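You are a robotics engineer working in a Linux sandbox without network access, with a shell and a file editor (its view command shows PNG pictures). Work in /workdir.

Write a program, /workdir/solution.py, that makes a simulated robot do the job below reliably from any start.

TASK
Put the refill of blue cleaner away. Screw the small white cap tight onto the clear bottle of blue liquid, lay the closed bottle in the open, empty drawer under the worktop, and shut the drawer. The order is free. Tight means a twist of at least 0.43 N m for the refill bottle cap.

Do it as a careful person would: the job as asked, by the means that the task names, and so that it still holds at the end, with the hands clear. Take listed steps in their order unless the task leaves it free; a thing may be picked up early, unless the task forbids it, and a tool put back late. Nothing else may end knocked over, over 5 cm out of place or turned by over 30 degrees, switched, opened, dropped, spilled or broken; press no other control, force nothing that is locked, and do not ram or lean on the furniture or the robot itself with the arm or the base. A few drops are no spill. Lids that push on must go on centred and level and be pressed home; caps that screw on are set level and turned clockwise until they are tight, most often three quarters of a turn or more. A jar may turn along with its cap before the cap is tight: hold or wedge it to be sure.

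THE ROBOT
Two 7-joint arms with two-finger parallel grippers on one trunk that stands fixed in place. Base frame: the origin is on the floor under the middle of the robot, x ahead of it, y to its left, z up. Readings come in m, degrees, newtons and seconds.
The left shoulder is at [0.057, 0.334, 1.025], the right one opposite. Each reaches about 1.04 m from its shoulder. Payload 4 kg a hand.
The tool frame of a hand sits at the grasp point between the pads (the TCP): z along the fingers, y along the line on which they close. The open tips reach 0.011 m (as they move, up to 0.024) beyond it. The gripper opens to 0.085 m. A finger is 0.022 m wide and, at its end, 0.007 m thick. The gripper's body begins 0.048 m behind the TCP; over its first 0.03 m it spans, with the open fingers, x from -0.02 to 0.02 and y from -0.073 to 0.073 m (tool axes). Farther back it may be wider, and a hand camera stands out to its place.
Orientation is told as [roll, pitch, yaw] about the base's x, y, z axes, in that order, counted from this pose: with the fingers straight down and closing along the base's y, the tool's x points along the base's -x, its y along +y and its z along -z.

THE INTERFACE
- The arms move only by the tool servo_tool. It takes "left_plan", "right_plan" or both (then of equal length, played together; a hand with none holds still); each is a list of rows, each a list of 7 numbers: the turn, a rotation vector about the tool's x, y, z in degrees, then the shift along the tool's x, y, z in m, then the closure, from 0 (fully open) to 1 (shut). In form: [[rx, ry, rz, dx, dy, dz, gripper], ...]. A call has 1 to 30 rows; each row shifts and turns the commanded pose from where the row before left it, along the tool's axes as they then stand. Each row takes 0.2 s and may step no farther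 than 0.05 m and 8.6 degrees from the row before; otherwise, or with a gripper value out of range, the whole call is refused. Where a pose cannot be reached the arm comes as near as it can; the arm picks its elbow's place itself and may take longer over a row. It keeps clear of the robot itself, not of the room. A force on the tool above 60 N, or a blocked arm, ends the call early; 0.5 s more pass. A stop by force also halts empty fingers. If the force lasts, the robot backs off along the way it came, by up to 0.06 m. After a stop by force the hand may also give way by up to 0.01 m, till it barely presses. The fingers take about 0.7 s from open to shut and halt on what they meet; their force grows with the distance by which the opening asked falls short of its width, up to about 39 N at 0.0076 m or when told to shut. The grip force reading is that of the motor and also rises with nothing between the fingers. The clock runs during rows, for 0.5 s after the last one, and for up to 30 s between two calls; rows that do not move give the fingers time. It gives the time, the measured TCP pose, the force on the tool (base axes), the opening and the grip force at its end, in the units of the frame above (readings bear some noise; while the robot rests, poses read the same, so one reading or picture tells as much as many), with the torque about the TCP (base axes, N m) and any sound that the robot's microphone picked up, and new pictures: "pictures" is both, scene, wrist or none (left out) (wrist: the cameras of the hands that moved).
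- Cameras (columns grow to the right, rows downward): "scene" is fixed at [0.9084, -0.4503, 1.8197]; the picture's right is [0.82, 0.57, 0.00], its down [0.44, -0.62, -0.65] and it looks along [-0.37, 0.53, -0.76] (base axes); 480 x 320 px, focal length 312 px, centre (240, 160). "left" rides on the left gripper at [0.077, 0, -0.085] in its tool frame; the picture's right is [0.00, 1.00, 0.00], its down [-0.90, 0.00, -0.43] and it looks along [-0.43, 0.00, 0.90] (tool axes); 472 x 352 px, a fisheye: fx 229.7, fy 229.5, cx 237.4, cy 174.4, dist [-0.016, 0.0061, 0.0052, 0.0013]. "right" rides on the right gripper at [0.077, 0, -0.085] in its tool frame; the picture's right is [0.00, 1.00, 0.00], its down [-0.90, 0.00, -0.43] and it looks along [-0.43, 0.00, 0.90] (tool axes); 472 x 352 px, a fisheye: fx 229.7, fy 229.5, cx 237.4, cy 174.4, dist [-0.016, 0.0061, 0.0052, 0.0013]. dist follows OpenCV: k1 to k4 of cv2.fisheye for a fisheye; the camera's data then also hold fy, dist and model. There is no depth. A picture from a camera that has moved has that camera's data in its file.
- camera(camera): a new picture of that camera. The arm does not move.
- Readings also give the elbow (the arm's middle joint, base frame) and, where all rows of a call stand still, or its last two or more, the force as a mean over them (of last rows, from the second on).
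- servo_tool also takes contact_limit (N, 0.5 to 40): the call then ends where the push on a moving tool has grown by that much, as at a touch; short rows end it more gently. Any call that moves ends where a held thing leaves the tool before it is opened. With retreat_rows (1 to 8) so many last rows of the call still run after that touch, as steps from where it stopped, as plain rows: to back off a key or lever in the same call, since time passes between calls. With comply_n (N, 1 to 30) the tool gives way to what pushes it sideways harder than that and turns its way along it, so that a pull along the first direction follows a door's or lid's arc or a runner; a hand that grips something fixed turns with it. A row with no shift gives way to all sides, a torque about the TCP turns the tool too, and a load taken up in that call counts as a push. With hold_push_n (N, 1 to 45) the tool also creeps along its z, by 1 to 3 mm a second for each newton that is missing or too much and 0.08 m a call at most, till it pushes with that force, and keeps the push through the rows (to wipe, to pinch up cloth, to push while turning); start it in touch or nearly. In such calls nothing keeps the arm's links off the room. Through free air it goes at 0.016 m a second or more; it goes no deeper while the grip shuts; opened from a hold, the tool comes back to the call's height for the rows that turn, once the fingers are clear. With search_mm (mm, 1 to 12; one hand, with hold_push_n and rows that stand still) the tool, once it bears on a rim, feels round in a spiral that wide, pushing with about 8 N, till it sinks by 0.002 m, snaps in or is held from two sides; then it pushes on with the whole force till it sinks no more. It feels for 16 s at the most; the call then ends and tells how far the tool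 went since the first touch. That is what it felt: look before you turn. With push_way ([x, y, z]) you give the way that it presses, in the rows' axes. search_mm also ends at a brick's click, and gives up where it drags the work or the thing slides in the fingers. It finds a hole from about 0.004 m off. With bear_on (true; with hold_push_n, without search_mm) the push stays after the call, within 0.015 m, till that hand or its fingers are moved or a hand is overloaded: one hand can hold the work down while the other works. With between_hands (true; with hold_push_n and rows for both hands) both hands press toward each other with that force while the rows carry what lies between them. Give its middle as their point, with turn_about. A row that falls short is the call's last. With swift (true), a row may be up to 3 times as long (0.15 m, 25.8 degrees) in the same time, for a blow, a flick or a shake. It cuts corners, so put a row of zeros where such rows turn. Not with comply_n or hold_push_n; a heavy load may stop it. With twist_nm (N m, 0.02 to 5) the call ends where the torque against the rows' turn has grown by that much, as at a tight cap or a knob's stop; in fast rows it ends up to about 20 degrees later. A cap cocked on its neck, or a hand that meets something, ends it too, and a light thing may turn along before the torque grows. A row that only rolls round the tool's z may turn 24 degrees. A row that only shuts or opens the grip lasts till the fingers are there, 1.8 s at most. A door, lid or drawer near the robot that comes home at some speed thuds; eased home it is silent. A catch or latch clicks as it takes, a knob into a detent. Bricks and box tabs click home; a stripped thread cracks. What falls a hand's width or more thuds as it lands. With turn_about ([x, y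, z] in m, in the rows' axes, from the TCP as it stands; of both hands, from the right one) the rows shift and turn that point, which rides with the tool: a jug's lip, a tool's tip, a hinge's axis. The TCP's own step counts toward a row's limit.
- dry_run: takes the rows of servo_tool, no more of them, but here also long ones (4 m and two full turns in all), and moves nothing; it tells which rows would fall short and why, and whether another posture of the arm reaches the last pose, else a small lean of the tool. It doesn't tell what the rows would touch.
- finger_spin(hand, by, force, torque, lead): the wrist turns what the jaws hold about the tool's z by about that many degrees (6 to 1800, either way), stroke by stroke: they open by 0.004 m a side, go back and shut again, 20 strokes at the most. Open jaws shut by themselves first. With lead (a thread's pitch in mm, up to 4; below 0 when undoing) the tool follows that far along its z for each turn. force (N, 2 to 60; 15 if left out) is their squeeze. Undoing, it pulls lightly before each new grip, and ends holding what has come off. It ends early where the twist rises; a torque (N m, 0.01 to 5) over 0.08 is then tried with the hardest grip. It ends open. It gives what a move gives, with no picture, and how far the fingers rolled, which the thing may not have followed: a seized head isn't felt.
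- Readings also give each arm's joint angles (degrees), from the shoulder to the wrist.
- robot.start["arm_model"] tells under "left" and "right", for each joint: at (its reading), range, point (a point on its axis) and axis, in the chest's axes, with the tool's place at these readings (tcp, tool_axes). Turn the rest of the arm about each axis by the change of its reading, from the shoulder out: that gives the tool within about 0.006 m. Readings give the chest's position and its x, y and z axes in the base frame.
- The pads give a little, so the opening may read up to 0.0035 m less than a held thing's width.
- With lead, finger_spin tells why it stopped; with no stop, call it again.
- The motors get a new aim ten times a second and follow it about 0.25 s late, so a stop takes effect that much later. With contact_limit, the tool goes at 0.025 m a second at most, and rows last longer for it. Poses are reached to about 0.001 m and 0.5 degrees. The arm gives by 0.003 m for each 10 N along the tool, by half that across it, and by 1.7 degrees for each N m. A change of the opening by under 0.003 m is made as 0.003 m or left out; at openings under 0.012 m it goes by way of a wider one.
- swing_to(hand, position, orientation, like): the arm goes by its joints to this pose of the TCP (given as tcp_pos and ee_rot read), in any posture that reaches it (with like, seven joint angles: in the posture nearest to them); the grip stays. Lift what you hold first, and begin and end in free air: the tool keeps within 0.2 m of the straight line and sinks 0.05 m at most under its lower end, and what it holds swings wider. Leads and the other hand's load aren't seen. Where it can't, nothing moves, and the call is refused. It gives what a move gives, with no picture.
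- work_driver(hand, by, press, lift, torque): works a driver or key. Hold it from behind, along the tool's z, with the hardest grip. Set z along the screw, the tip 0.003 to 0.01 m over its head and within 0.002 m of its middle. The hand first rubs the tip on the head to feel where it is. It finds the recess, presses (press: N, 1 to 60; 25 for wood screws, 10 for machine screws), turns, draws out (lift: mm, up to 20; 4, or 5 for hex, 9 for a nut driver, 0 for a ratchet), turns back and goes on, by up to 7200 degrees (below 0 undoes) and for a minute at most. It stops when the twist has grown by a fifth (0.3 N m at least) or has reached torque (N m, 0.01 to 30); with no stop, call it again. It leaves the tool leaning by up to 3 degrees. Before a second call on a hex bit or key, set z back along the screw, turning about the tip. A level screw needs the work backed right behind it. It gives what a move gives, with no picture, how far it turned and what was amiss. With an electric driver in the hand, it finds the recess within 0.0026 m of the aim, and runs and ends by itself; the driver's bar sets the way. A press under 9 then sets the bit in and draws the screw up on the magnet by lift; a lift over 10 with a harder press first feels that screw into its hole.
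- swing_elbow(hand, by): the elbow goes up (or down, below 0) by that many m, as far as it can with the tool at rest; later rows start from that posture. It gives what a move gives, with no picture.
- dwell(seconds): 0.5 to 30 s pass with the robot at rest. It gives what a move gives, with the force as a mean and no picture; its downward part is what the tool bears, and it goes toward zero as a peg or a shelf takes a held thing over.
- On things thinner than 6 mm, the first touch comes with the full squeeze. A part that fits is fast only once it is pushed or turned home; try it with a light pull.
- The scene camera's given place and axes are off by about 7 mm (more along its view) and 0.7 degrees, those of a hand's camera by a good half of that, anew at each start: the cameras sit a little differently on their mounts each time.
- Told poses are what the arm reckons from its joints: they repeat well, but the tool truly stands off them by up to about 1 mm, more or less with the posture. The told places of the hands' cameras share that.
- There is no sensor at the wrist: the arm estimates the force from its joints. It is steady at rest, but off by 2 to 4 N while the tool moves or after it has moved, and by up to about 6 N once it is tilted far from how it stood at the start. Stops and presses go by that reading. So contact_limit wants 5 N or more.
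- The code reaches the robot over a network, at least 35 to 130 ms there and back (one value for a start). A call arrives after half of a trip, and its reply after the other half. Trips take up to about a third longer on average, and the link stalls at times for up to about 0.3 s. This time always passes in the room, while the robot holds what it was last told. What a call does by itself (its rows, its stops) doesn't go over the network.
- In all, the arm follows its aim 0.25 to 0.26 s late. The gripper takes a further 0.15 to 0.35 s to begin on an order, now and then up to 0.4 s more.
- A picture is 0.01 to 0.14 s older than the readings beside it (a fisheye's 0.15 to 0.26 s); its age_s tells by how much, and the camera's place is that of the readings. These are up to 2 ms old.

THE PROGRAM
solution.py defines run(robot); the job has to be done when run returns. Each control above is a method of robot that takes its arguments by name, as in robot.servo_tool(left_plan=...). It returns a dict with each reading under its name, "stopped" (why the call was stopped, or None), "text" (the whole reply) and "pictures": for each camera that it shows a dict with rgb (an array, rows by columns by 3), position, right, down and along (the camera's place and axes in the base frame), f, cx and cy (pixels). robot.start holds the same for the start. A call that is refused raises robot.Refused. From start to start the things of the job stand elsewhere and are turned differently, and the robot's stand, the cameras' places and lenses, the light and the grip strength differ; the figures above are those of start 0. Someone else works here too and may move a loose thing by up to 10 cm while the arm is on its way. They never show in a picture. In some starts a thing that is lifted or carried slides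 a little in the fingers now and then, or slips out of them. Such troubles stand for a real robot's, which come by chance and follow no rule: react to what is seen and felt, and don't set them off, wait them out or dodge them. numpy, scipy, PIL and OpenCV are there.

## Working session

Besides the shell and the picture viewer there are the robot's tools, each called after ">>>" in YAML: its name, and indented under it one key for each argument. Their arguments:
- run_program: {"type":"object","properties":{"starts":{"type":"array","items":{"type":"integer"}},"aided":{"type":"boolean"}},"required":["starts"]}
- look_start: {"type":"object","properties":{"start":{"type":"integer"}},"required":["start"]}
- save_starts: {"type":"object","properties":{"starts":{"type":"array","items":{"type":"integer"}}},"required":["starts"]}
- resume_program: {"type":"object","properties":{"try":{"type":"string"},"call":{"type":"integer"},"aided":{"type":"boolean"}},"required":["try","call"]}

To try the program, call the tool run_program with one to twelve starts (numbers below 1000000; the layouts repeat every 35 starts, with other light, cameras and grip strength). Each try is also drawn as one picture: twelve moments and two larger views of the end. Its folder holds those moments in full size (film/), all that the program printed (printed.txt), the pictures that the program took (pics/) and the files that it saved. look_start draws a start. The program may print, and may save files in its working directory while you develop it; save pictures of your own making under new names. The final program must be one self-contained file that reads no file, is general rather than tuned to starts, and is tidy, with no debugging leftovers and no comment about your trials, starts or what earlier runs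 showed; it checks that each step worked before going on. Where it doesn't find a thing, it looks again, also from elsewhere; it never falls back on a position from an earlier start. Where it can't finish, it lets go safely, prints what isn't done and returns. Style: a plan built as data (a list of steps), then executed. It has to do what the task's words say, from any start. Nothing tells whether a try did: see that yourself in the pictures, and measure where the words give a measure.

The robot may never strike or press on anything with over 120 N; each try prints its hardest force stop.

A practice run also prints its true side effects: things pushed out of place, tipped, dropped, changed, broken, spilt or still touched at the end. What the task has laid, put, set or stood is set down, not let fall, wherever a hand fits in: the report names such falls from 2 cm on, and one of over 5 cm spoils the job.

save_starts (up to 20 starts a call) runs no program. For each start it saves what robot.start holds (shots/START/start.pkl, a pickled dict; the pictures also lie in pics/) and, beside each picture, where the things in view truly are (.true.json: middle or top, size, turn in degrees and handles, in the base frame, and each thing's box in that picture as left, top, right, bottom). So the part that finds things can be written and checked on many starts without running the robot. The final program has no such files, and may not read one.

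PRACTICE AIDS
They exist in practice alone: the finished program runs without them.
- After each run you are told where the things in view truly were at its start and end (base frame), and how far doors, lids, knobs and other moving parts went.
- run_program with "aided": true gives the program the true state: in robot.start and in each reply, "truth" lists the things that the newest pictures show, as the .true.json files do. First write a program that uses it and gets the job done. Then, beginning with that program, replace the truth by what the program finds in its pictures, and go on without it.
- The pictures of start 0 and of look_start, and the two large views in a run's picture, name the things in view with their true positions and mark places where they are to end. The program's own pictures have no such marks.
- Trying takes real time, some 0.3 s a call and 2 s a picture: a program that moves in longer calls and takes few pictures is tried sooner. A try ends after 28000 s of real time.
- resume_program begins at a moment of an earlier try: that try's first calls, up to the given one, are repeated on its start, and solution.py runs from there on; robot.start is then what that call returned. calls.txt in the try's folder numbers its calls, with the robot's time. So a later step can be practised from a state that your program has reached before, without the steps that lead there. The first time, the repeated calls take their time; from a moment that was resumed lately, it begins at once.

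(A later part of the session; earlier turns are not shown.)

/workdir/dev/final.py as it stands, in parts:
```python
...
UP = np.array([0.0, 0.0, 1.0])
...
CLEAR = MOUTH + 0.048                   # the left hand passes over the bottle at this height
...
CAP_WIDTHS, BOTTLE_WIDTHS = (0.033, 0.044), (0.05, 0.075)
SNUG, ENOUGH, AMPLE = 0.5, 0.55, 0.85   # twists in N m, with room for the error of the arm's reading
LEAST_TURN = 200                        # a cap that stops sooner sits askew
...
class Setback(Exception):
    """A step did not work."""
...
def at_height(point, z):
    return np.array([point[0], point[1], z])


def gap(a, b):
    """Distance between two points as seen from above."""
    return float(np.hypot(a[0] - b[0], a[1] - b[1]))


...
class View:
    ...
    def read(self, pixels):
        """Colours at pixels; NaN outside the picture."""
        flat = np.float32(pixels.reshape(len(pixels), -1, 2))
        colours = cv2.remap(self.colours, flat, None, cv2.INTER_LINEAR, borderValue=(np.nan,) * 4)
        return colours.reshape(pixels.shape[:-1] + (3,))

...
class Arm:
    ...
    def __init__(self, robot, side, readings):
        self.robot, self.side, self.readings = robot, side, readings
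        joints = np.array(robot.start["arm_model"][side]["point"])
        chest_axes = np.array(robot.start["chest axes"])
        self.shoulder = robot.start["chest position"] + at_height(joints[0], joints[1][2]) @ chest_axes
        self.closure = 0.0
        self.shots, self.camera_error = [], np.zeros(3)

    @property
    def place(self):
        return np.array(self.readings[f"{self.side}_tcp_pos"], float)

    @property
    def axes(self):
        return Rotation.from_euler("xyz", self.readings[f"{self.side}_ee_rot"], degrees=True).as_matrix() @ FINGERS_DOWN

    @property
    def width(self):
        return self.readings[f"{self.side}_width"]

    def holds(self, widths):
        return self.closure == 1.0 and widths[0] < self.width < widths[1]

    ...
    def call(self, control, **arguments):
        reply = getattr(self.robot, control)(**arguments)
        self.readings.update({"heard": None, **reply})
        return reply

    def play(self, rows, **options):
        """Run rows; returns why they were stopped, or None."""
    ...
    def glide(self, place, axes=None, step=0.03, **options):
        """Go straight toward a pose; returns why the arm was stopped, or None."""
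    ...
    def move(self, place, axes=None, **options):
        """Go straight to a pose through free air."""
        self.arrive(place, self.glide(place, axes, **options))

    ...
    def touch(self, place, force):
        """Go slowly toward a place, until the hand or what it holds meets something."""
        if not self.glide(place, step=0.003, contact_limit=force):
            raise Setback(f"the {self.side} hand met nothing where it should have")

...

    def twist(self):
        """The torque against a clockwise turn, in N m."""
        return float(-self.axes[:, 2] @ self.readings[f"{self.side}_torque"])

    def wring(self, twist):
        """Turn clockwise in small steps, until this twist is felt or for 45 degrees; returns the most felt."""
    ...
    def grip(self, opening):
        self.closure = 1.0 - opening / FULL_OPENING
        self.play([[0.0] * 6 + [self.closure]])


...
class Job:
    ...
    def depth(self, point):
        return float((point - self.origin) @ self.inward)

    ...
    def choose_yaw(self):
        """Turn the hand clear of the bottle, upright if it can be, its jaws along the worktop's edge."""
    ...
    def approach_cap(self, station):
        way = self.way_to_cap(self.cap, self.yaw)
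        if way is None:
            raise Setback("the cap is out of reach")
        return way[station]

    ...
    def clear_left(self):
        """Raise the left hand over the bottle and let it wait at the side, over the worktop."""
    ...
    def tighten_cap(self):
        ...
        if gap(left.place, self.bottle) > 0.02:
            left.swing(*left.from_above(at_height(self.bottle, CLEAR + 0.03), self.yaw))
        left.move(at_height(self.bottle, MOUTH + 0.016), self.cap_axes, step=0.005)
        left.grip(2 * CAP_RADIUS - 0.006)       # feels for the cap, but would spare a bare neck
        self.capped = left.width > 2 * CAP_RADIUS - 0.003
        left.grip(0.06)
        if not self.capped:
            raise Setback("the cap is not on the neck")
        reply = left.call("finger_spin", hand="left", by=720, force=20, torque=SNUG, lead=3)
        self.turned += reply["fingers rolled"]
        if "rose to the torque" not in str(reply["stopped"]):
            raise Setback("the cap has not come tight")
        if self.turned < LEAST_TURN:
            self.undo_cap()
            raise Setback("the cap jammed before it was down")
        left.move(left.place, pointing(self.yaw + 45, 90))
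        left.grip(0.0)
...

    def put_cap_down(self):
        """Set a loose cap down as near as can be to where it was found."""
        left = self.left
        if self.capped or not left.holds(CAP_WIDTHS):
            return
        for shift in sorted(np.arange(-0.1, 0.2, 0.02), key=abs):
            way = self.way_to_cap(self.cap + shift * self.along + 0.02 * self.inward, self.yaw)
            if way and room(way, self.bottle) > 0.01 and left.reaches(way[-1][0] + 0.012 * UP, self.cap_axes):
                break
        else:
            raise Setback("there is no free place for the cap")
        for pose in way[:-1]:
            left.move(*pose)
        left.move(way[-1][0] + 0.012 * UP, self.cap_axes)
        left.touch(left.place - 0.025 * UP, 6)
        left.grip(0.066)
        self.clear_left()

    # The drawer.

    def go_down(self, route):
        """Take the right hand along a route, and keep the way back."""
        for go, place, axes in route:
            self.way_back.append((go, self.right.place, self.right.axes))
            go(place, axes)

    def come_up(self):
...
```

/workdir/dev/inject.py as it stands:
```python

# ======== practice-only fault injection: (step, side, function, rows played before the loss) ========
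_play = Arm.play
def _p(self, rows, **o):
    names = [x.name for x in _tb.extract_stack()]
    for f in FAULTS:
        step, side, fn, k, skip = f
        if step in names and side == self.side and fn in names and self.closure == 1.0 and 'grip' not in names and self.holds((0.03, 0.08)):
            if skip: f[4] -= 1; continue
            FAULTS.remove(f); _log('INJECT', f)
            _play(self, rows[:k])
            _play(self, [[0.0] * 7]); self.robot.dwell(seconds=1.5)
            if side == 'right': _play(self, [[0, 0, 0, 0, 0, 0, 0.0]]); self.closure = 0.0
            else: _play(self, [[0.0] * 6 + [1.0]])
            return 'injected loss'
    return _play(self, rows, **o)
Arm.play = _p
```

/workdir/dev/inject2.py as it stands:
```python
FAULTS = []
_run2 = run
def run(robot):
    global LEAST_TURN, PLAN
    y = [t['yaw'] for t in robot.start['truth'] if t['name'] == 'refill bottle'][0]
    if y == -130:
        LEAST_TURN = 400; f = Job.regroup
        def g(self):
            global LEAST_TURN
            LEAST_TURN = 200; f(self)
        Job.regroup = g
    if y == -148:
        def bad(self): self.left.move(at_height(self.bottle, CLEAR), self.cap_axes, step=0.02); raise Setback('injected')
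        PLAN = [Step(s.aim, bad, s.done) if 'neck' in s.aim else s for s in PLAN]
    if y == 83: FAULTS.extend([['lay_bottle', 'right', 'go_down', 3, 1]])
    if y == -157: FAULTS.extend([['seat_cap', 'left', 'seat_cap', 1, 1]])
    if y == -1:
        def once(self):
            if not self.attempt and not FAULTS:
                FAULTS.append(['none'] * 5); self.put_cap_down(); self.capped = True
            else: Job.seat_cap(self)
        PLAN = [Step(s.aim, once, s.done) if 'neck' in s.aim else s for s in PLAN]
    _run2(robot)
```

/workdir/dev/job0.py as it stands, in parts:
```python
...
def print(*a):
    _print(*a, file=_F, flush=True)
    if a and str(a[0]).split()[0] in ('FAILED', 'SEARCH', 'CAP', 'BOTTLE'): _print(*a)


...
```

```bash
cd /workdir && grep -n "" runs/036_start146/details.txt | sed -n 25,125p | cut -c1-330
```

```text
25:  #28 47s servo left  [632.0, 244.0, 936.0] w 38.7 F [-1.0, 1.0, -0.0] Tz -0.01 g 38.5 j7 -158.6 
26:  #29 49s servo left  [633.0, 243.0, 1150.0] w 38.7 F [-1.0, 1.0, -1.0] Tz -0.02 g 38.8 j7 -157.6 
27:  #30 51s servo left  [478.0, 370.0, 1179.0] w 38.7 F [-1.0, -0.0, -1.0] Tz -0.09 g 38.4 j7 -143.8 
28:== bring_bottle attempt 0
29:FOUND sight_bottle/find_bottle merit 1.89 [690.0, 141.0, 910.0] err [-4.3, 10.2, 0.0] tilt 0
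30:  #33 53s servo right  [605.0, -38.0, 1033.0] w 85.1 F [-1.0, -2.0, -2.0] Tz 0.28 g 0.0 j7 2.1 
31:  #34 54s servo right  [578.0, 57.0, 1017.0] w 85.1 F [0.0, -3.0, -1.0] Tz 0.37 g 0.1 j7 4.2 
32:FOUND grasp_bottle/fit_bottle merit 0.74 [688.0, 152.0, 910.0] err [2.3, 0.6, 0.0] tilt 0
33:  #36 56s servo right  [624.0, 103.0, 1018.0] w 85.1 F [-0.0, -4.0, -1.0] Tz 0.41 g 0.1 j7 4.4 
34:FOUND grasp_bottle/fit_bottle merit 0.67 [685.0, 151.0, 910.0] err [-0.2, -0.7, 0.0] tilt 0
35:  #38 57s servo right  [639.0, 114.0, 1017.0] w 85.1 F [-0.0, -3.0, -1.0] Tz 0.31 g 0.0 j7 4.4 
36:  #39 59s servo right  [686.0, 152.0, 1017.0] w 85.1 F [-1.0, -3.0, -0.0] Tz 0.24 g 0.1 j7 4.6 
37:  #40 61s servo right  [687.0, 152.0, 1018.0] w 60.0 F [-1.0, -3.0, 1.0] Tz 0.18 g 38.1 j7 4.5 
38:  #41 62s servo right  [687.0, 152.0, 1037.0] w 60.0 F [-1.0, -2.0, -5.0] Tz 0.15 g 38.2 j7 4.5 
39:  #42 64s servo right  [608.0, 240.0, 1037.0] w 60.0 F [-0.0, -4.0, -7.0] Tz 0.22 g 38.4 j7 7.0 
40:  #43 66s servo right {'contact_limit': 6} [609.0, 240.0, 1018.0] w 60.0 F [-1.0, -5.0, -4.0] Tz 0.4 g 38.9 j7 6.9 {'stopped': "stopped in row 10 (right hand): the force on the tool changed by as much as was asked; the commanded pose now lies on the row's line, as far along as the tool got"}
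41:  #44 68s servo right  [609.0, 240.0, 1018.0] w 85.1 F [-0.0, -5.0, -2.0] Tz 0.36 g 0.0 j7 6.9 
42:  #45 69s servo right  [511.0, 139.0, 1016.0] w 85.1 F [-2.0, -3.0, -2.0] Tz 0.09 g 0.0 j7 6.8 
43:== hold_bottle attempt 0
44:FOUND sight_bottle/find_bottle merit 1.85 [611.0, 239.0, 910.0] err [0.8, 2.2, 0.0] tilt 0
45:  #48 70s servo right  [514.0, 139.0, 1017.0] w 85.1 F [-2.0, -2.0, -4.0] Tz -0.11 g 0.0 j7 6.7 
46:FOUND grasp_bottle/fit_bottle merit 0.71 [608.0, 238.0, 910.0] err [-2.0, 0.2, 0.0] tilt 0
47:  #50 72s servo right  [553.0, 181.0, 1017.0] w 85.1 F [0.0, -6.0, -2.0] Tz 0.63 g 0.0 j7 6.9 
48:FOUND grasp_bottle/fit_bottle merit 0.74 [609.0, 240.0, 910.0] err [0.4, -0.3, 0.0] tilt 0
49:  #52 73s servo right  [567.0, 197.0, 1017.0] w 85.1 F [-1.0, -3.0, -2.0] Tz 0.11 g 0.1 j7 6.9 
50:  #53 74s servo right  [610.0, 242.0, 1016.0] w 85.1 F [-1.0, -4.0, -0.0] Tz 0.21 g 0.1 j7 7.1 
51:  #54 76s servo right  [610.0, 242.0, 1018.0] w 60.0 F [-2.0, -4.0, 2.0] Tz 0.09 g 39.2 j7 7.1 
52:== seat_cap attempt 0
53:  #55 79s servo left  [610.0, 242.0, 1150.0] w 38.7 F [-1.0, -0.0, -1.0] Tz -0.03 g 38.7 j7 -158.6 
54:FOUND held_cap/fit_cap merit 0.72 [610.0, 242.0, 1123.0] err [-0.5, -0.2, -0.9] tilt 0
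55:  #57 80s servo left  [610.0, 243.0, 1137.0] w 38.7 F [-2.0, -0.0, 0.0] Tz 0.08 g 38.6 j7 -158.4 
56:  #58 82s servo left {'contact_limit': 6} [610.0, 242.0, 1118.0] w 38.7 F [-1.0, 0.0, 0.0] Tz -0.13 g 38.9 j7 -158.5 {'stopped': "stopped in row 10 (left hand): the force on the tool changed by as much as was asked; the commanded pose now lies on the row's line, as far along as the tool got"}
57:FOUND held_cap/fit_cap merit 0.71 [610.0, 242.0, 1091.0] err [-0.0, -0.2, -2.3] tilt 0
58:FOUND held_cap/fit_cap merit 0.70 [610.0, 242.0, 1091.0] err [-0.1, -0.2, -2.4] tilt 0
59:  #61 84s servo left  [610.0, 243.0, 1118.0] w 60.5 F [-0.0, 1.0, -1.0] Tz 0.06 g 0.0 j7 -158.2 
60:== tighten_cap attempt 0
61:  #62 85s servo left  [610.0, 243.0, 1118.0] w 60.5 F [-0.0, 1.0, -1.0] Tz 0.05 g 0.1 j7 -158.2 
62:  #63 86s servo left  [610.0, 242.0, 1118.0] w 60.5 F [-0.0, 1.0, -0.0] Tz 0.06 g 0.1 j7 -158.3 
63:  #64 88s servo left  [610.0, 242.0, 1118.0] w 38.7 F [1.0, 1.0, -0.0] Tz 0.0 g 23.1 j7 -158.3 
64:  #65 89s servo left  [610.0, 242.0, 1118.0] w 60.8 F [1.0, 1.0, -0.0] Tz 0.0 g 0.1 j7 -158.3 
65:  #66 121s finge left {'by': 720} [610.0, 242.0, 1116.0] w 56.8 F [-1.0, 0.0, 0.0] Tz -0.03 g 0.2 j7 -47.1 {'stopped': 'the twist at the wrist rose to the torque asked for', 'fingers rolled': 348.0, 'strokes': 4}
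66:  #67 128s servo left  [610.0, 242.0, 1116.0] w 60.0 F [-1.0, -0.0, 0.0] Tz -0.07 g 0.0 j7 -159.3 
67:  #68 130s servo left  [609.0, 242.0, 1114.0] w 60.0 F [-2.0, 0.0, -1.0] Tz -0.07 g 0.1 j7 -175.1 
68:  #69 132s servo left  [609.0, 242.0, 1115.0] w 38.7 F [-1.0, -1.0, -1.0] Tz -0.15 g 38.2 j7 -175.2 
69:  #70 133s servo left {'contact_limit': 8} [609.0, 243.0, 1115.0] w 38.7 F [-0.0, -1.0, -3.0] Tz -0.06 g 38.9 j7 -175.1 
70:SETBACK tighten_cap Setback('the cap has not taken the thread')
71:== regroup attempt 0
72:  #71 136s servo left  [610.0, 242.0, 1140.0] w 38.7 F [2.0, -2.0, -26.0] Tz 1.14 g 38.9 j7 -141.5 
73:SETBACK regroup Setback('the left hand did not get there (out of reach)')
74:== regroup attempt 0
75:  #72 137s servo left  [611.0, 242.0, 1144.0] w 38.7 F [-0.0, -2.0, -28.0] Tz 1.08 g 38.6 j7 -142.6 
76:  #73 139s servo left  [511.0, 332.0, 1181.0] w 38.4 F [3.0, -3.0, -2.0] Tz 0.49 g 38.4 j7 -124.1 {'stopped': 'stopped in row 7 (right hand): the arm was blocked; the commanded pose is now the measured one'}
77:SETBACK regroup Setback('the left hand did not get there (stopped in row 7 (right hand): the arm was blocked; the commanded pose is now the measured one)')
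78:== regroup attempt 0
79:  #74 141s servo left  [484.0, 358.0, 1178.0] w 38.4 F [16.0, -22.0, -2.0] Tz 0.4 g 38.8 j7 -121.2 
80:SETBACK regroup Setback('the left hand did not get there (out of reach)')
81:== regroup attempt 0
82:  #75 142s servo left  [484.0, 357.0, 1180.0] w 38.7 F [15.0, -23.0, -4.0] Tz 0.13 g 38.8 j7 -122.0 
83:SETBACK regroup Setback('the left hand did not get there (out of reach)')
84:== regroup attempt 0
85:  #76 143s servo left  [486.0, 356.0, 1182.0] w 38.7 F [3.0, -5.0, -5.0] Tz 0.13 g 38.3 j7 -122.4 {'stopped': 'stopped in row 1 (left hand): the arm was blocked; the commanded pose is now the measured one'}
86:SETBACK regroup Setback('the left hand did not get there (stopped in row 1 (left hand): the arm was blocked; the commanded pose is now the measured one)')
87:== regroup attempt 0
88:  #77 144s servo left  [479.0, 366.0, 1180.0] w 38.7 F [6.0, -14.0, -4.0] Tz 0.24 g 38.2 j7 -121.3 
89:  #78 145s servo right {'contact_limit': 6} [521.0, 327.0, 1051.0] w 66.9 F [-4.0, -1.0, -0.0] Tz -0.31 g 34.6 j7 18.0 {'stopped': "stopped in row 5 (right hand): the force on the tool changed by as much as was asked; the commanded pose now lies on the row's line, as far along as the tool got"}
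90:  #79 146s servo right  [521.0, 326.0, 1052.0] w 85.1 F [-4.0, -4.0, -1.0] Tz -0.17 g 0.1 j7 17.2 
91:  #80 148s servo right  [441.0, 210.0, 1019.0] w 85.1 F [-2.0, -4.0, -0.0] Tz -0.02 g 0.1 j7 9.1 
92:  #81 149s servo right  [525.0, 105.0, 1028.0] w 85.1 F [-1.0, -4.0, -1.0] Tz 0.23 g 0.0 j7 6.2 
93:  #82 151s servo right  [585.0, -12.0, 1039.0] w 85.1 F [-0.0, -3.0, -0.0] Tz 0.3 g 0.0 j7 3.3 
94:  #83 152s servo right  [616.0, -132.0, 1050.0] w 85.1 F [-1.0, -2.0, -0.0] Tz 0.16 g 0.1 j7 0.5 
95:== hold_bottle attempt 0
96:FOUND sight_bottle/find_bottle merit 0.95 [502.0, 360.0, 910.0] err [14.2, -19.7, -64.0] tilt 24
97:  #86 155s servo right  [586.0, -0.0, 1040.0] w 85.1 F [-1.0, -3.0, -2.0] Tz 0.2 g 0.1 j7 3.3 
98:  #87 156s servo right  [520.0, 128.0, 1027.0] w 85.1 F [0.0, -4.0, -1.0] Tz 0.43 g 0.1 j7 6.6 
99:  #88 158s servo right  [426.0, 242.0, 1018.0] w 85.1 F [-2.0, -4.0, -0.0] Tz 0.05 g 0.0 j7 9.9 
100:MISSED grasp_bottle/fit_bottle merit 0.31 [543.0, 356.0, 910.0] err [42.1, 14.0, -63.0] tilt 23
101:SETBACK hold_bottle Setback('the bottle is not to be seen where it was looked for')
102:== regroup attempt 0
103:  #90 160s servo left  [479.0, 370.0, 1181.0] w 38.7 F [-1.0, -1.0, -5.0] Tz -0.04 g 39.1 j7 -122.2 
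104:  #91 161s servo right  [426.0, 241.0, 1017.0] w 85.1 F [-1.0, -3.0, -1.0] Tz 0.09 g 0.0 j7 9.9 
105:  #92 162s servo right  [372.0, 154.0, 1017.0] w 85.1 F [-2.0, -4.0, -1.0] Tz -0.06 g 0.2 j7 10.0 
106:  #93 165s servo right  [473.0, 78.0, 1028.0] w 85.1 F [-2.0, -3.0, -0.0] Tz 0.03 g 0.0 j7 6.8 
107:  #94 166s servo right  [556.0, -18.0, 1039.0] w 85.1 F [-1.0, -3.0, -2.0] Tz 0.33 g 0.1 j7 3.9 
108:  #95 168s servo right  [616.0, -134.0, 1050.0] w 85.1 F [-1.0, -2.0, 0.0] Tz 0.16 g 0.3 j7 0.3 
109:== hold_bottle attempt 1
110:  #96 170s servo right  [570.0, -32.0, 1050.0] w 85.1 F [-1.0, -3.0, -1.0] Tz 0.19 g 0.0 j7 2.9 
111:  #97 171s servo right  [502.0, 60.0, 1050.0] w 85.1 F [-2.0, -4.0, -1.0] Tz 0.25 g 0.0 j7 5.7 
112:  #98 173s servo right  [420.0, 138.0, 1050.0] w 85.1 F [-2.0, -4.0, -1.0] Tz 0.16 g 0.0 j7 8.2 
113:FOUND sight_bottle/find_bottle merit 1.18 [508.0, 351.0, 910.0] err [10.1, 2.3, -65.0] tilt 19
114:  #101 174s servo right  [432.0, 233.0, 1017.0] w 85.1 F [-1.0, -5.0, -2.0] Tz 0.24 g 0.0 j7 9.8 
115:FOUND grasp_bottle/fit_bottle merit 0.36 [489.0, 309.0, 910.0] err [-31.8, 19.0, -65.0] tilt 19
116:  #103 176s servo right  [444.0, 242.0, 1017.0] w 85.1 F [-2.0, -4.0, -2.0] Tz 0.06 g 0.0 j7 9.9 
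117:MISSED grasp_bottle/fit_bottle merit 0.31 [498.0, 325.0, 910.0] err [-13.7, 14.4, -65.0] tilt 19
118:SETBACK hold_bottle Setback('the bottle is not to be seen where it was looked for')
119:== regroup attempt 1
120:  #105 177s servo left  [478.0, 370.0, 1180.0] w 38.7 F [-1.0, -0.0, -5.0] Tz -0.1 g 39.1 j7 -121.9 
121:  #106 178s servo right  [444.0, 243.0, 1017.0] w 85.1 F [-2.0, -4.0, -2.0] Tz 0.02 g 0.1 j7 9.9 
122:  #107 180s servo right  [380.0, 147.0, 1017.0] w 85.1 F [-3.0, -3.0, -2.0] Tz -0.14 g 0.0 j7 10.2 
123:  #108 181s servo right  [477.0, 71.0, 1028.0] w 85.1 F [-2.0, -4.0, -1.0] Tz 0.03 g 0.1 j7 6.4 
124:  #109 183s servo right  [557.0, -22.0, 1040.0] w 85.1 F [0.0, -3.0, -0.0] Tz 0.27 g 0.1 j7 3.4 
125:  #110 184s servo right  [616.0, -133.0, 1049.0] w 85.1 F [-0.0, -2.0, 0.0] Tz 0.18 g 0.2 j7 0.6 
```

View /workdir/runs/036_start146/film.png

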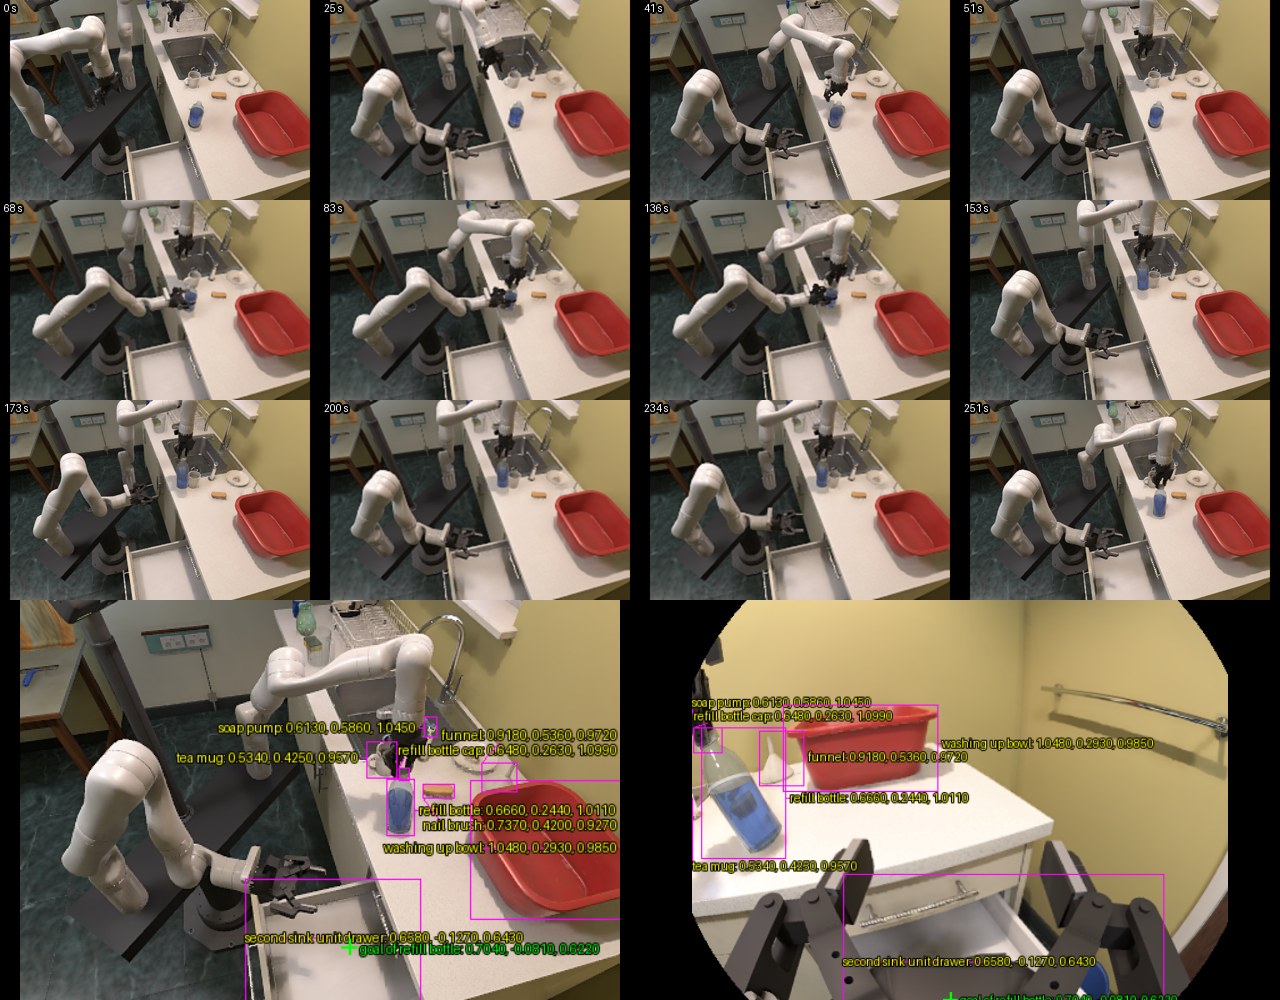

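```bash
cd /workdir && grep -n -A16 "== tighten_cap" runs/036_start145/details.txt | cut -c1-200 | head -24; echo; for d in runs/03[0-6]_*; do python3 - "$d" <<'E'
import sys,re
d=sys.argv[1]
try: L=open(d+'/details.txt').read().split('\n')
except: sys.exit()
for i,l in enumerate(L):
    if "finge left {'by': 720}" in l:
        j=lambda s: (re.search(r'j7 (\S+)',s) or [0,'-'])[1]
        prev=[x for x in L[:i] if 'j7' in x and 'left' in x][-1]
        print(d, j(prev), '->', j(l), [j(x) for x in L[i+1:i+4]], re.search(r"rolled': (\S+)",l)[1])
E
done
```

```text
77:== tighten_cap attempt 0
78-  #77 108s servo left  [594.0, 197.0, 1120.0] w 60.4 F [1.0, 0.0, -0.0] Tz -0.04 g 0.1 j7 -159.1 
79-  #78 109s servo left  [601.0, 195.0, 1118.0] w 60.4 F [1.0, 1.0, 1.0] Tz 0.13 g 0.1 j7 -162.0 
80-  #79 111s servo left  [601.0, 194.0, 1118.0] w 38.8 F [-1.0, -1.0, 2.0] Tz -0.05 g 22.4 j7 -161.9 
81-  #80 112s servo left  [601.0, 195.0, 1118.0] w 60.8 F [0.0, 0.0, 1.0] Tz 0.04 g 0.1 j7 -162.4 
82-  #81 144s finge left {'by': 720} [600.0, 194.0, 1116.0] w 56.8 F [1.0, 1.0, 0.0] Tz 0.04 g 0.0 j7 -52.1 {'stopped': 'the twist at the wrist rose to the torque asked for', 'fingers rolled': 348.0, 
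83-  #82 150s servo left  [600.0, 194.0, 1117.0] w 60.0 F [0.0, 1.0, -1.0] Tz 0.04 g 0.1 j7 -163.6 
84-  #83 153s servo left  [598.0, 195.0, 1114.0] w 60.0 F [-0.0, -1.0, -1.0] Tz 0.09 g 0.0 j7 -175.4 
85-  #84 155s servo left  [598.0, 195.0, 1114.0] w 38.8 F [1.0, -3.0, 1.0] Tz -0.1 g 29.6 j7 -175.5 
86-  #85 156s servo left {'contact_limit': 8} [598.0, 196.0, 1116.0] w 38.8 F [2.0, -3.0, -6.0] Tz 0.24 g 29.0 j7 -175.2 
87-SETBACK tighten_cap Setback('the cap has not taken the thread')
88-== regroup attempt 0
89-  #86 159s servo left  [598.0, 196.0, 1139.0] w 38.8 F [2.0, -3.0, -25.0] Tz 0.95 g 28.9 j7 -145.9 
90-SETBACK regroup Setback('the left hand did not get there (out of reach)')
91-== regroup attempt 0
92-  #87 160s servo left  [600.0, 195.0, 1142.0] w 38.8 F [2.0, -3.0, -28.0] Tz 0.78 g 29.3 j7 -146.1 
93-  #88 162s servo left  [486.0, 296.0, 1184.0] w 38.4 F [4.0, -3.0, -0.0] Tz 0.34 g 28.7 j7 -128.7 {'stopped': 'stopped in row 6 (right hand): the arm was blocked; the commanded pose is now the meas

runs/032_start50 142.7 -> 76.0 ['97.0', '97.0', '97.0'] 342.0,
runs/032_start75 163.5 -> 94.3 ['116.8', '116.7', '116.8'] 312.0,
runs/032_start81 124.8 -> 58.2 ['78.9', '78.9', '78.9'] 336.0,
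runs/032_start82 126.0 -> 60.4 ['80.5', '80.5', '80.5'] 351.0,
runs/032_start84 133.5 -> 67.1 ['87.8', '87.7', '87.8'] 351.0,
runs/032_start87 159.4 -> 92.9 ['113.3', '113.3', '113.3'] 322.0,
runs/033_start49 153.5 -> 87.3 ['107.2', '107.1', '107.1'] 332.0,
runs/033_start70 153.6 -> 86.8 ['107.4', '107.4', '107.5'] 332.0,
runs/033_start72 159.1 -> 93.0 ['113.2', '113.2', '113.3'] 322.0,
runs/033_start78 163.2 -> 94.7 ['116.8', '116.8', '116.9'] 312.0,
runs/034_start84 132.7 -> 67.8 ['-159.6', '-175.2', '-175.2'] 351.0,
runs/035_start119 153.2 -> 86.0 ['-160.6', '-160.6', '-162.0'] 332.0,
runs/035_start119 153.4 -> 86.3 ['106.5', '106.5', '106.5'] 332.0,
runs/035_start142 158.7 -> 93.7 ['112.8', '112.7', '112.8'] 322.0,
runs/035_start148 144.8 -> 78.2 ['98.1', '98.0', '98.0'] 332.0,
runs/036_start145 -162.4 -> -52.1 ['-163.6', '-175.4', '-175.5'] 348.0,
runs/036_start146 -158.3 -> -47.1 ['-159.3', '-175.1', '-175.2'] 348.0,
runs/036_start180 163.6 -> 95.0 ['116.8', '116.8', '116.9'] 311.0,
runs/036_start183 123.2 -> 56.9 ['77.0', '77.0', '77.0'] 336.0,
```

```bash
cd /workdir && grep -A16 "finge left" runs/036_start183/details.txt | cut -c1-130 | head -14
python - <<'E'
p='dev/final.py'
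s=open(p).read()
s=s.replace('''    def holds(self, widths):
''','''    @property
    def roll(self):
        return self.readings[f"{self.side}_joint angles"][6]

    def holds(self, widths):
''')
s=s.replace('''    def twist(self):
''','''    def roll_to(self, angle):
        """Turn the left wrist's last joint to this angle."""
        count = int(abs(angle - self.roll) / 8) + 1
        self.play([[0.0, 0.0, float(angle - self.roll) / count, 0.0, 0.0, 0.0, self.closure]] * count)

    def twist(self):
''')
old=s[s.index('        reply = left.call("finger_spin", hand="left", by=720'):s.index('    def put_cap_down')]
new='''        roll = np.clip(left.roll, -120, 120)     # leaves the wrist room to wring
        reply = left.call("finger_spin", hand="left", by=720, force=20, torque=SNUG, lead=3)
        self.turned += reply["fingers rolled"]
        left.roll_to(roll)
        if "rose to the torque" not in str(reply["stopped"]):
            raise Setback("the cap has not come tight")
        if self.turned < LEAST_TURN:
            self.undo_cap()
            raise Setback("the cap jammed before it was down")
        left.grip(0.0)
        if self.cap_lifts():
            self.capped = False
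            raise Setback("the cap has not taken the thread")
        if left.wring(AMPLE) < ENOUGH:
            raise Setback("a grip slips before the cap is tight")
        left.grip(0.07)
        self.tight = True
        self.clear_left()

    def cap_lifts(self):
        """Whether a light pull takes the gripped cap off the neck; if not, the hand goes back."""
        left, start = self.left, self.left.place
        stopped = left.glide(start + 0.018 * UP, step=0.002, contact_limit=8)
        if stopped or left.place[2] < start[2] + 0.014:
            left.glide(start, step=0.002)
            return False
        return True

    def undo_cap(self):
        """Unscrew the cap, lift the hand and unwind its wrist."""
        left, roll = self.left, self.left.roll
        reply = left.call("finger_spin", hand="left", by=-720, force=20, torque=2 * AMPLE, lead=-3)
        self.capped, self.turned = "come off" not in str(reply["stopped"]), 0
        left.grip(0.06 if self.capped else 0.0)
        left.move(at_height(left.place, CLEAR))
        left.roll_to(roll)

'''
s=s.replace(old,new)
open(p,'w').write(s)
E
grep -n -B2 -A12 "finge left {'by': -720}" runs/035_start119/details.txt | cut -c1-200
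```

```text
  #65 128s finge left {'by': 720} [593.0, 178.0, 1116.0] w 58.0 F [-0.0, 1.0, 1.0] Tz 0.01 g 0.1 j7 56.9 {'stopped': 'the twist at
  #66 130s servo left  [593.0, 178.0, 1116.0] w 60.9 F [-1.0, 0.0, 1.0] Tz -0.05 g 0.1 j7 77.0 
  #67 132s servo left  [593.0, 178.0, 1116.0] w 38.9 F [-1.0, 1.0, 1.0] Tz -0.04 g 28.8 j7 77.0 
  #68 134s servo left {'contact_limit': 8} [594.0, 178.0, 1118.0] w 38.9 F [0.0, 1.0, -3.0] Tz -0.18 g 28.7 j7 77.0 {'stopped': "s
  #69 134s servo left  [593.0, 178.0, 1117.0] w 38.9 F [1.0, 2.0, -0.0] Tz -0.12 g 28.4 j7 76.9 
  #70 135s servo left  [594.0, 178.0, 1117.0] w 38.9 F [0.0, -0.0, 1.0] Tz 0.77 g 29.1 j7 78.8 
  #71 136s servo left  [593.0, 178.0, 1117.0] w 38.9 F [0.0, 0.0, 1.0] Tz 0.77 g 28.4 j7 81.3 
  #72 136s servo left  [593.0, 178.0, 1118.0] w 38.9 F [-1.0, 0.0, 0.0] Tz 0.71 g 28.8 j7 84.1 
  #73 137s servo left  [593.0, 178.0, 1117.0] w 38.9 F [-1.0, 1.0, 2.0] Tz 0.49 g 28.4 j7 87.5 
  #74 138s servo left  [593.0, 178.0, 1117.0] w 38.3 F [-1.0, 0.0, 3.0] Tz 0.46 g 27.4 j7 90.1 
  #75 139s servo left  [594.0, 178.0, 1117.0] w 38.3 F [1.0, 1.0, 2.0] Tz 0.71 g 27.3 j7 92.6 
  #76 140s servo left  [594.0, 178.0, 1117.0] w 38.3 F [-0.0, -0.0, 1.0] Tz 0.88 g 27.5 j7 95.2 
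  #77 141s servo left  [594.0, 178.0, 1117.0] w 70.5 F [-0.0, 0.0, -1.0] Tz 0.05 g 0.0 j7 96.7 
  #78 143s servo left  [593.0, 178.0, 1149.0] w 70.5 F [-0.0, 1.0, -0.0] Tz -0.16 g 0.0 j7 120.4 
63-  #64 90s servo left  [595.0, 183.0, 1118.0] w 60.1 F [-1.0, -1.0, 0.0] Tz -0.03 g 0.2 j7 153.2 
64-  #65 132s finge left {'by': 720} [595.0, 183.0, 1114.0] w 58.4 F [-1.0, -1.0, 1.0] Tz -0.16 g 0.0 j7 86.0 {'stopped': 'the twist at the wrist rose to the torque asked for', 'fingers rolled': 332.0
65:  #66 160s finge left {'by': -720} [594.0, 183.0, 1123.0] w 38.4 F [-2.0, -1.0, 0.0] Tz 0.1 g 31.5 j7 -160.6 {'stopped': 'it has come off its thread and is still held', 'fingers rolled': -440.0, 's
66-  #67 160s servo left  [594.0, 183.0, 1123.0] w 38.4 F [-2.0, -1.0, 0.0] Tz 0.1 g 31.3 j7 -160.6 
67-  #68 161s servo left  [594.0, 183.0, 1151.0] w 38.4 F [-1.0, -2.0, -1.0] Tz -0.13 g 32.2 j7 -162.0 
68-  #69 178s swing left  [593.0, 184.0, 1150.0] w 38.4 F [0.0, -1.0, 0.0] Tz -0.17 g 31.7 j7 154.2 
69-SETBACK tighten_cap Setback('the cap jammed before it was down')
70-== regroup attempt 0
71-  #70 180s servo left  [478.0, 298.0, 1180.0] w 38.4 F [-1.0, -1.0, 0.0] Tz -0.18 g 31.7 j7 164.7 
72-  #71 181s servo right {'contact_limit': 6} [594.0, 184.0, 1018.0] w 60.5 F [-2.0, 1.0, -2.0] Tz -0.27 g 30.2 j7 6.8 {'stopped': "stopped in row 4 (right hand): the force on the tool changed by as 
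73-  #72 182s servo right  [594.0, 184.0, 1017.0] w 85.2 F [-1.0, 1.0, -1.0] Tz -0.23 g 0.0 j7 6.8 
74-  #73 184s servo right  [493.0, 87.0, 1018.0] w 85.2 F [1.0, 3.0, -2.0] Tz -0.08 g 0.0 j7 7.1 
75-  #74 186s servo right  [573.0, -27.0, 1032.0] w 85.2 F [-1.0, 1.0, -0.0] Tz -0.07 g 0.1 j7 3.8 
76-  #75 188s servo right  [624.0, -158.0, 1050.0] w 85.2 F [-1.0, 2.0, -3.0] Tz -0.12 g 0.0 j7 0.3 
77-== hold_bottle attempt 0
```

```bash
cd /workdir && python - <<'E'
p='dev/final.py'
s=open(p).read()
old=s[s.index('    def put_cap_down'):s.index('    # The drawer.')]
new='''    def put_cap_down(self):
        """Set a loose cap down where it was found, or beside the bottle if that stands there now."""
        left = self.left
        if self.capped or not left.holds(CAP_WIDTHS):
            return
        if gap(self.cap, self.bottle) < 0.1:
            self.cap = self.bottle + 0.11 * self.along
        self.cap += max(0.04 - self.depth(self.cap), 0.0) * self.inward
        self.yaw = self.choose_yaw()
        for station, go in enumerate((left.swing, left.move, left.move)):
            go(*self.approach_cap(station))
        left.touch(left.place - 0.05 * UP, 6)
        left.grip(0.066)
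        self.clear_left()

'''
s=s.replace(old,new)
open(p,'w').write(s)
p='dev/inject2.py'
s=open(p).read()
s=s.replace("if y == -157:","if abs(y + 157) < 2:")
open(p,'w').write(s)
E
cat dev/final.py dev/shim.py dev/inject.py dev/inject2.py > solution.py; python -c "import ast;ast.parse(open('solution.py').read())"
```

```text
(no output)
```

>>> run_program:
  starts: [145,146,183,175,189]
  aided: true

```text
start 145: the program ran to its end; ended at 248 s after 131 calls; force stops 0; side effects: none; picture: runs/037_start145/film.png
truly, at the start (base frame, m): refill bottle middle [0.757, 0.068, 1.006], turned -1.0 degrees; second sink unit drawer inside top [0.669, -0.116, 0.622], turned -45.0 degrees; second sink unit drawer middle [0.623, -0.162, 0.643], slid to 0.4 (shut 0.0, open 0.475); tea mug middle [0.501, 0.387, 0.957], turned -125.0 degrees; refill bottle cap middle [0.672, 0.134, 0.918], turned 45.0 degrees
truly, at the end (base frame, m): refill bottle middle [0.896, 0.099, 0.658], turned -45.0 degrees; second sink unit drawer middle [0.906, 0.121, 0.643], slid to -0.0 (shut 0.0, open 0.475); tea mug middle [0.501, 0.387, 0.957], turned -125.0 degrees; soap pump middle [0.578, 0.551, 1.045], slid to -0.0 (shut 0.0, open 0.013); nail brush middle [0.776, 0.31, 0.927], turned 25.0 degrees
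truly, parts that move: second sink unit drawer slides from 0 (shut) to 475 (open) mm: 400 at the start, -0 to 400 on the way, -0 at the end; soap pump slides from 0 (shut) to 13 (open) mm: -0 at the start, -0 to -0 on the way, -0 at the end; top sink unit drawer slides from 0 (shut) to 475 (open) mm: 0 at the start, 0 to 0 on the way, 0 at the end
Could not set the cap on the neck: it found no way there; nothing moved.
The bottle is capped and lies in the shut drawer.

start 146: the program ran to its end; ended at 223 s after 109 calls; force stops 0; side effects: none; picture: runs/037_start146/film.png
truly, at the start (base frame, m): refill bottle middle [0.686, 0.151, 1.006], turned 140.0 degrees; second sink unit drawer inside top [0.704, -0.081, 0.622], turned -45.0 degrees; second sink unit drawer middle [0.658, -0.127, 0.643], slid to 0.4 (shut 0.0, open 0.475); soap pump middle [0.613, 0.586, 1.045], slid to -0.0 (shut 0.0, open 0.013); tap spout middle [0.531, 0.884, 1.182], turned to 0.0 degrees (shut 0.0, open 60.0); tea mug middle [0.536, 0.423, 0.957], turned -125.0 degrees
truly, at the end (base frame, m): refill bottle middle [0.927, 0.145, 0.658], turned 134.0 degrees; second sink unit drawer middle [0.941, 0.156, 0.643], slid to -0.0 (shut 0.0, open 0.475); tea mug middle [0.536, 0.423, 0.957], turned -125.0 degrees; soap pump middle [0.613, 0.586, 1.045], slid to -0.0 (shut 0.0, open 0.013); nail brush middle [0.737, 0.42, 0.927], turned 25.0 degrees
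truly, parts that move: second sink unit drawer slides from 0 (shut) to 475 (open) mm: 400 at the start, -0 to 400 on the way, -0 at the end; soap pump slides from 0 (shut) to 13 (open) mm: -0 at the start, -0 to -0 on the way, -0 at the end; tap spout turns from 0 (shut) to 60 (open) degrees: 0 at the start, 0 to 0 on the way, 0 at the end; top sink unit drawer slides from 0 (shut) to 475 (open) mm: 0 at the start, 0 to 0 on the way, 0 at the end
The bottle is capped and lies in the shut drawer.

start 183: the program ran to its end; ended at 267 s after 133 calls; force stops 0; side effects: none; picture: runs/037_start183/film.png
truly, at the start (base frame, m): refill bottle middle [0.813, -0.031, 1.006], turned -156.0 degrees; second sink unit drawer inside top [0.669, -0.116, 0.622], turned -45.0 degrees; second sink unit drawer middle [0.623, -0.162, 0.643], slid to 0.4 (shut 0.0, open 0.475); refill bottle cap middle [0.596, 0.144, 0.918], turned 45.0 degrees; tea mug middle [0.501, 0.387, 0.957], turned -125.0 degrees
truly, at the end (base frame, m): refill bottle middle [0.862, 0.109, 0.658], turned 136.0 degrees; second sink unit drawer middle [0.906, 0.121, 0.643], slid to -0.0 (shut 0.0, open 0.475); tea mug middle [0.501, 0.387, 0.957], turned -125.0 degrees; soap pump middle [0.578, 0.551, 1.045], slid to -0.0 (shut 0.0, open 0.013); nail brush middle [0.701, 0.319, 0.927], turned 25.0 degrees
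truly, parts that move: second sink unit drawer slides from 0 (shut) to 475 (open) mm: 400 at the start, -0 to 400 on the way, -0 at the end; soap pump slides from 0 (shut) to 13 (open) mm: -0 at the start, -0 to -0 on the way, -0 at the end; top sink unit drawer slides from 0 (shut) to 475 (open) mm: 0 at the start, 0 to 0 on the way, 0 at the end; third sink unit drawer slides from 0 (shut) to 475 (open) mm: 0 at the start, 0 to 0 on the way, 0 at the end
Could not set the cap on the neck: the left hand did not get there (injected loss).
The bottle is capped and lies in the shut drawer.

start 175: the program ran to its end; ended at 232 s after 153 calls; force stops 0; side effects: none; picture: runs/037_start175/film.png
truly, at the start (base frame, m): refill bottle middle [0.766, 0.187, 1.006], turned -148.0 degrees; second sink unit drawer inside top [0.669, -0.116, 0.622], turned -45.0 degrees; second sink unit drawer middle [0.623, -0.162, 0.643], slid to 0.4 (shut 0.0, open 0.475); soap pump middle [0.578, 0.551, 1.045], slid to -0.0 (shut 0.0, open 0.013); tap spout middle [0.495, 0.848, 1.182], turned to 0.0 degrees (shut 0.0, open 60.0); tea mug middle [0.501, 0.387, 0.957], turned -125.0 degrees
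truly, at the end (base frame, m): refill bottle middle [0.608, 0.198, 1.006], turned -136.0 degrees; second sink unit drawer inside top [0.669, -0.116, 0.622], turned -45.0 degrees; second sink unit drawer middle [0.623, -0.162, 0.643], slid to 0.4 (shut 0.0, open 0.475); tea mug middle [0.501, 0.387, 0.957], turned -125.0 degrees; soap pump middle [0.578, 0.551, 1.045], slid to -0.0 (shut 0.0, open 0.013); refill bottle cap middle [0.687, 0.123, 0.918], turned 169.0 degrees; nail brush middle [0.7, 0.386, 0.927], turned 25.0 degrees
truly, parts that move: second sink unit drawer slides from 0 (shut) to 475 (open) mm: 400 at the start, 400 to 400 on the way, 400 at the end; soap pump slides from 0 (shut) to 13 (open) mm: -0 at the start, -0 to -0 on the way, -0 at the end; tap spout turns from 0 (shut) to 60 (open) degrees: 0 at the start, 0 to 0 on the way, 0 at the end; top sink unit drawer slides from 0 (shut) to 475 (open) mm: 0 at the start, 0 to 0 on the way, 0 at the end
Could not set the cap on the neck: injected.
Could not set the cap on the neck: injected.
Could not set the cap on the neck: injected.
Could not set the cap on the neck: injected.
Could not set the cap on the neck: injected.
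Could not set the cap on the neck: injected.
Not done: pick up the cap; hold the bottle; set the cap on the neck; screw the cap tight; lay the bottle in the drawer; shut the drawer.

start 189: the program ran to its end; ended at 342 s after 143 calls; force stops 0; side effects: none; picture: runs/037_start189/film.png
truly, at the start (base frame, m): refill bottle middle [0.738, 0.032, 1.006], turned -130.0 degrees; second sink unit drawer inside top [0.669, -0.116, 0.622], turned -45.0 degrees; second sink unit drawer middle [0.623, -0.162, 0.643], slid to 0.4 (shut 0.0, open 0.475); tea mug middle [0.501, 0.387, 0.957], turned -125.0 degrees; refill bottle cap middle [0.653, 0.201, 0.918], turned 45.0 degrees
truly, at the end (base frame, m): refill bottle middle [0.894, 0.118, 0.658], turned -45.0 degrees; second sink unit drawer middle [0.906, 0.121, 0.643], slid to -0.0 (shut 0.0, open 0.475); tea mug middle [0.501, 0.387, 0.957], turned -125.0 degrees; soap pump middle [0.578, 0.551, 1.045], slid to -0.0 (shut 0.0, open 0.013); nail brush middle [0.758, 0.376, 0.927], turned 25.0 degrees
truly, parts that move: second sink unit drawer slides from 0 (shut) to 475 (open) mm: 400 at the start, -0 to 400 on the way, -0 at the end; soap pump slides from 0 (shut) to 13 (open) mm: -0 at the start, -0 to -0 on the way, -0 at the end; top sink unit drawer slides from 0 (shut) to 475 (open) mm: 0 at the start, 0 to 0 on the way, 0 at the end; third sink unit drawer slides from 0 (shut) to 475 (open) mm: 0 at the start, 0 to 0 on the way, 0 at the end
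Could not screw the cap tight: the cap jammed before it was down.
The bottle is capped and lies in the shut drawer.
```

```bash
cd /workdir && grep -n -B6 -A6 "REFUSED" runs/037_start145/details.txt | cut -c1-220; grep -n "swing\|REFUS" runs/037_start145/calls.txt | head; grep -l REFUSED runs/*/details.txt; grep -A22 "== put_cap_down" runs/037_start175/details.txt | cut -c1-200; cat dev/wr.sh
```

```text
46-  #49 74s servo right  [540.0, 135.0, 1016.0] w 85.2 F [2.0, 1.0, 0.0] Tz 0.33 g 0.1 j7 6.6 
47-FOUND grasp_bottle/fit_bottle merit 0.75 [596.0, 189.0, 910.0] err [-0.0, -0.9, 0.0] tilt 0
48-  #51 75s servo right  [553.0, 147.0, 1017.0] w 85.2 F [3.0, 0.0, 1.0] Tz 0.45 g 0.0 j7 6.6 
49-  #52 77s servo right  [597.0, 191.0, 1017.0] w 85.2 F [1.0, -0.0, -0.0] Tz 0.26 g 0.2 j7 6.8 
50-  #53 79s servo right  [598.0, 190.0, 1018.0] w 61.2 F [2.0, 1.0, 4.0] Tz 0.42 g 27.7 j7 6.5 
51-== put_cap_down attempt 0
52:  #54 REFUSED swing_to it found no way there; nothing moved
53-SETBACK put_cap_down Refused('it found no way there; nothing moved')
54-== regroup attempt 0
55-  #55 80s servo left  [479.0, 306.0, 1180.0] w 38.8 F [1.0, 0.0, 0.0] Tz -0.21 g 29.3 j7 -146.7 
56-  #56 81s servo right {'contact_limit': 6} [598.0, 190.0, 1018.0] w 61.2 F [2.0, 1.0, 3.0] Tz 0.36 g 28.1 j7 6.5 {'stopped': "stopped in row 4 (right hand): the force on the tool changed by as much as was asked; the c
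57-  #57 82s servo right  [598.0, 190.0, 1018.0] w 84.8 F [2.0, 1.0, 1.0] Tz 0.32 g 0.1 j7 6.5 
58-  #58 84s servo right  [497.0, 92.0, 1017.0] w 84.8 F [3.0, 2.0, 1.0] Tz 0.23 g 0.0 j7 6.9 
1:1 8.2 s swing_to
4:4 18.1 s swing_to
5:5 26.5 s swing_to
7:7 27.5 s swing_to
14:14 39.8 s swing_to
97:97 173.9 s swing_to
113:113 197.0 s swing_to
122:122 215.9 s swing_to
runs/032_start70/details.txt
runs/037_start145/details.txt
== put_cap_down attempt 5
  #147 219s swing left  [688.0, 122.0, 1180.0] w 38.5 F [-0.0, 1.0, -1.0] Tz -0.08 g 37.8 j7 -7.9 
  #148 221s servo left  [689.0, 122.0, 1021.0] w 38.5 F [0.0, 0.0, 0.0] Tz -0.05 g 37.6 j7 -8.1 
  #149 222s servo left  [688.0, 122.0, 969.0] w 38.5 F [0.0, -1.0, -2.0] Tz 0.0 g 37.7 j7 -7.7 
  #150 226s servo left {'contact_limit': 6} [688.0, 123.0, 933.0] w 38.5 F [-2.0, 1.0, -1.0] Tz 0.01 g 37.8 j7 -8.4 {'stopped': "stopped in row 15 (left hand): the force on the tool changed by as much
  #151 227s servo left  [688.0, 123.0, 933.0] w 66.1 F [-1.0, 0.0, -2.0] Tz 0.02 g 0.1 j7 -8.4 
  #152 230s servo left  [688.0, 122.0, 1150.0] w 66.1 F [0.0, -1.0, -2.0] Tz 0.07 g 0.1 j7 -8.7 
  #153 232s swing left  [479.0, 330.0, 1220.0] w 66.1 F [1.0, 0.0, 0.0] Tz 0.01 g 0.1 j7 0.4 
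END yaw 350 cam [4.8, 0.2, -5.5] [0.2, 2.7, -4.3] cpu 10
for d in "$@"; do echo -n "$d R$(grep 'servo right' $d/details.txt | grep ' w 6' | head -1 | sed -E 's/.* g (\S+) .*/\1/') L"; grep -A24 "finge left" $d/details.txt | grep -v right | awk '/swing|==/{exit}1' | sed -E 's/.*Tz (\S+) g (\S+) j7 (\S+).*/\1 \2/' | awk '$2>5{if(!g){g=1;printf "%s:",$2}; printf " %s",$1}'; echo; done
```

```bash
cd /workdir && sed -i "s/self.put_cap_down(); self.capped = True/self.regroup(); self.put_cap_down(); self.hold_bottle(); self.capped = True/" dev/inject2.py && cat dev/final.py dev/shim.py dev/inject.py dev/inject2.py > solution.py; python -c "import ast;ast.parse(open('solution.py').read())"; sh dev/wr.sh runs/037*
```

```text
runs/037_start145 R29.1 L29.3: -0.09 0.0 0.01 0.6 0.53 0.46 0.53 0.82 0.63 0.77
runs/037_start146 R38.6 L38.5: 0.01 -0.03 0.0 0.71 0.7 0.95
runs/037_start175 R34.5 L
runs/037_start183 R28.6 L28.9: -0.17 0.04 0.09 0.73 0.72 0.72 0.58 0.57 0.81 0.73 0.64 0.49 0.71 1.03
runs/037_start189 R34.5 L35.0: 0.03 0.02 0.1 0.01 -0.07 SETBACK
```

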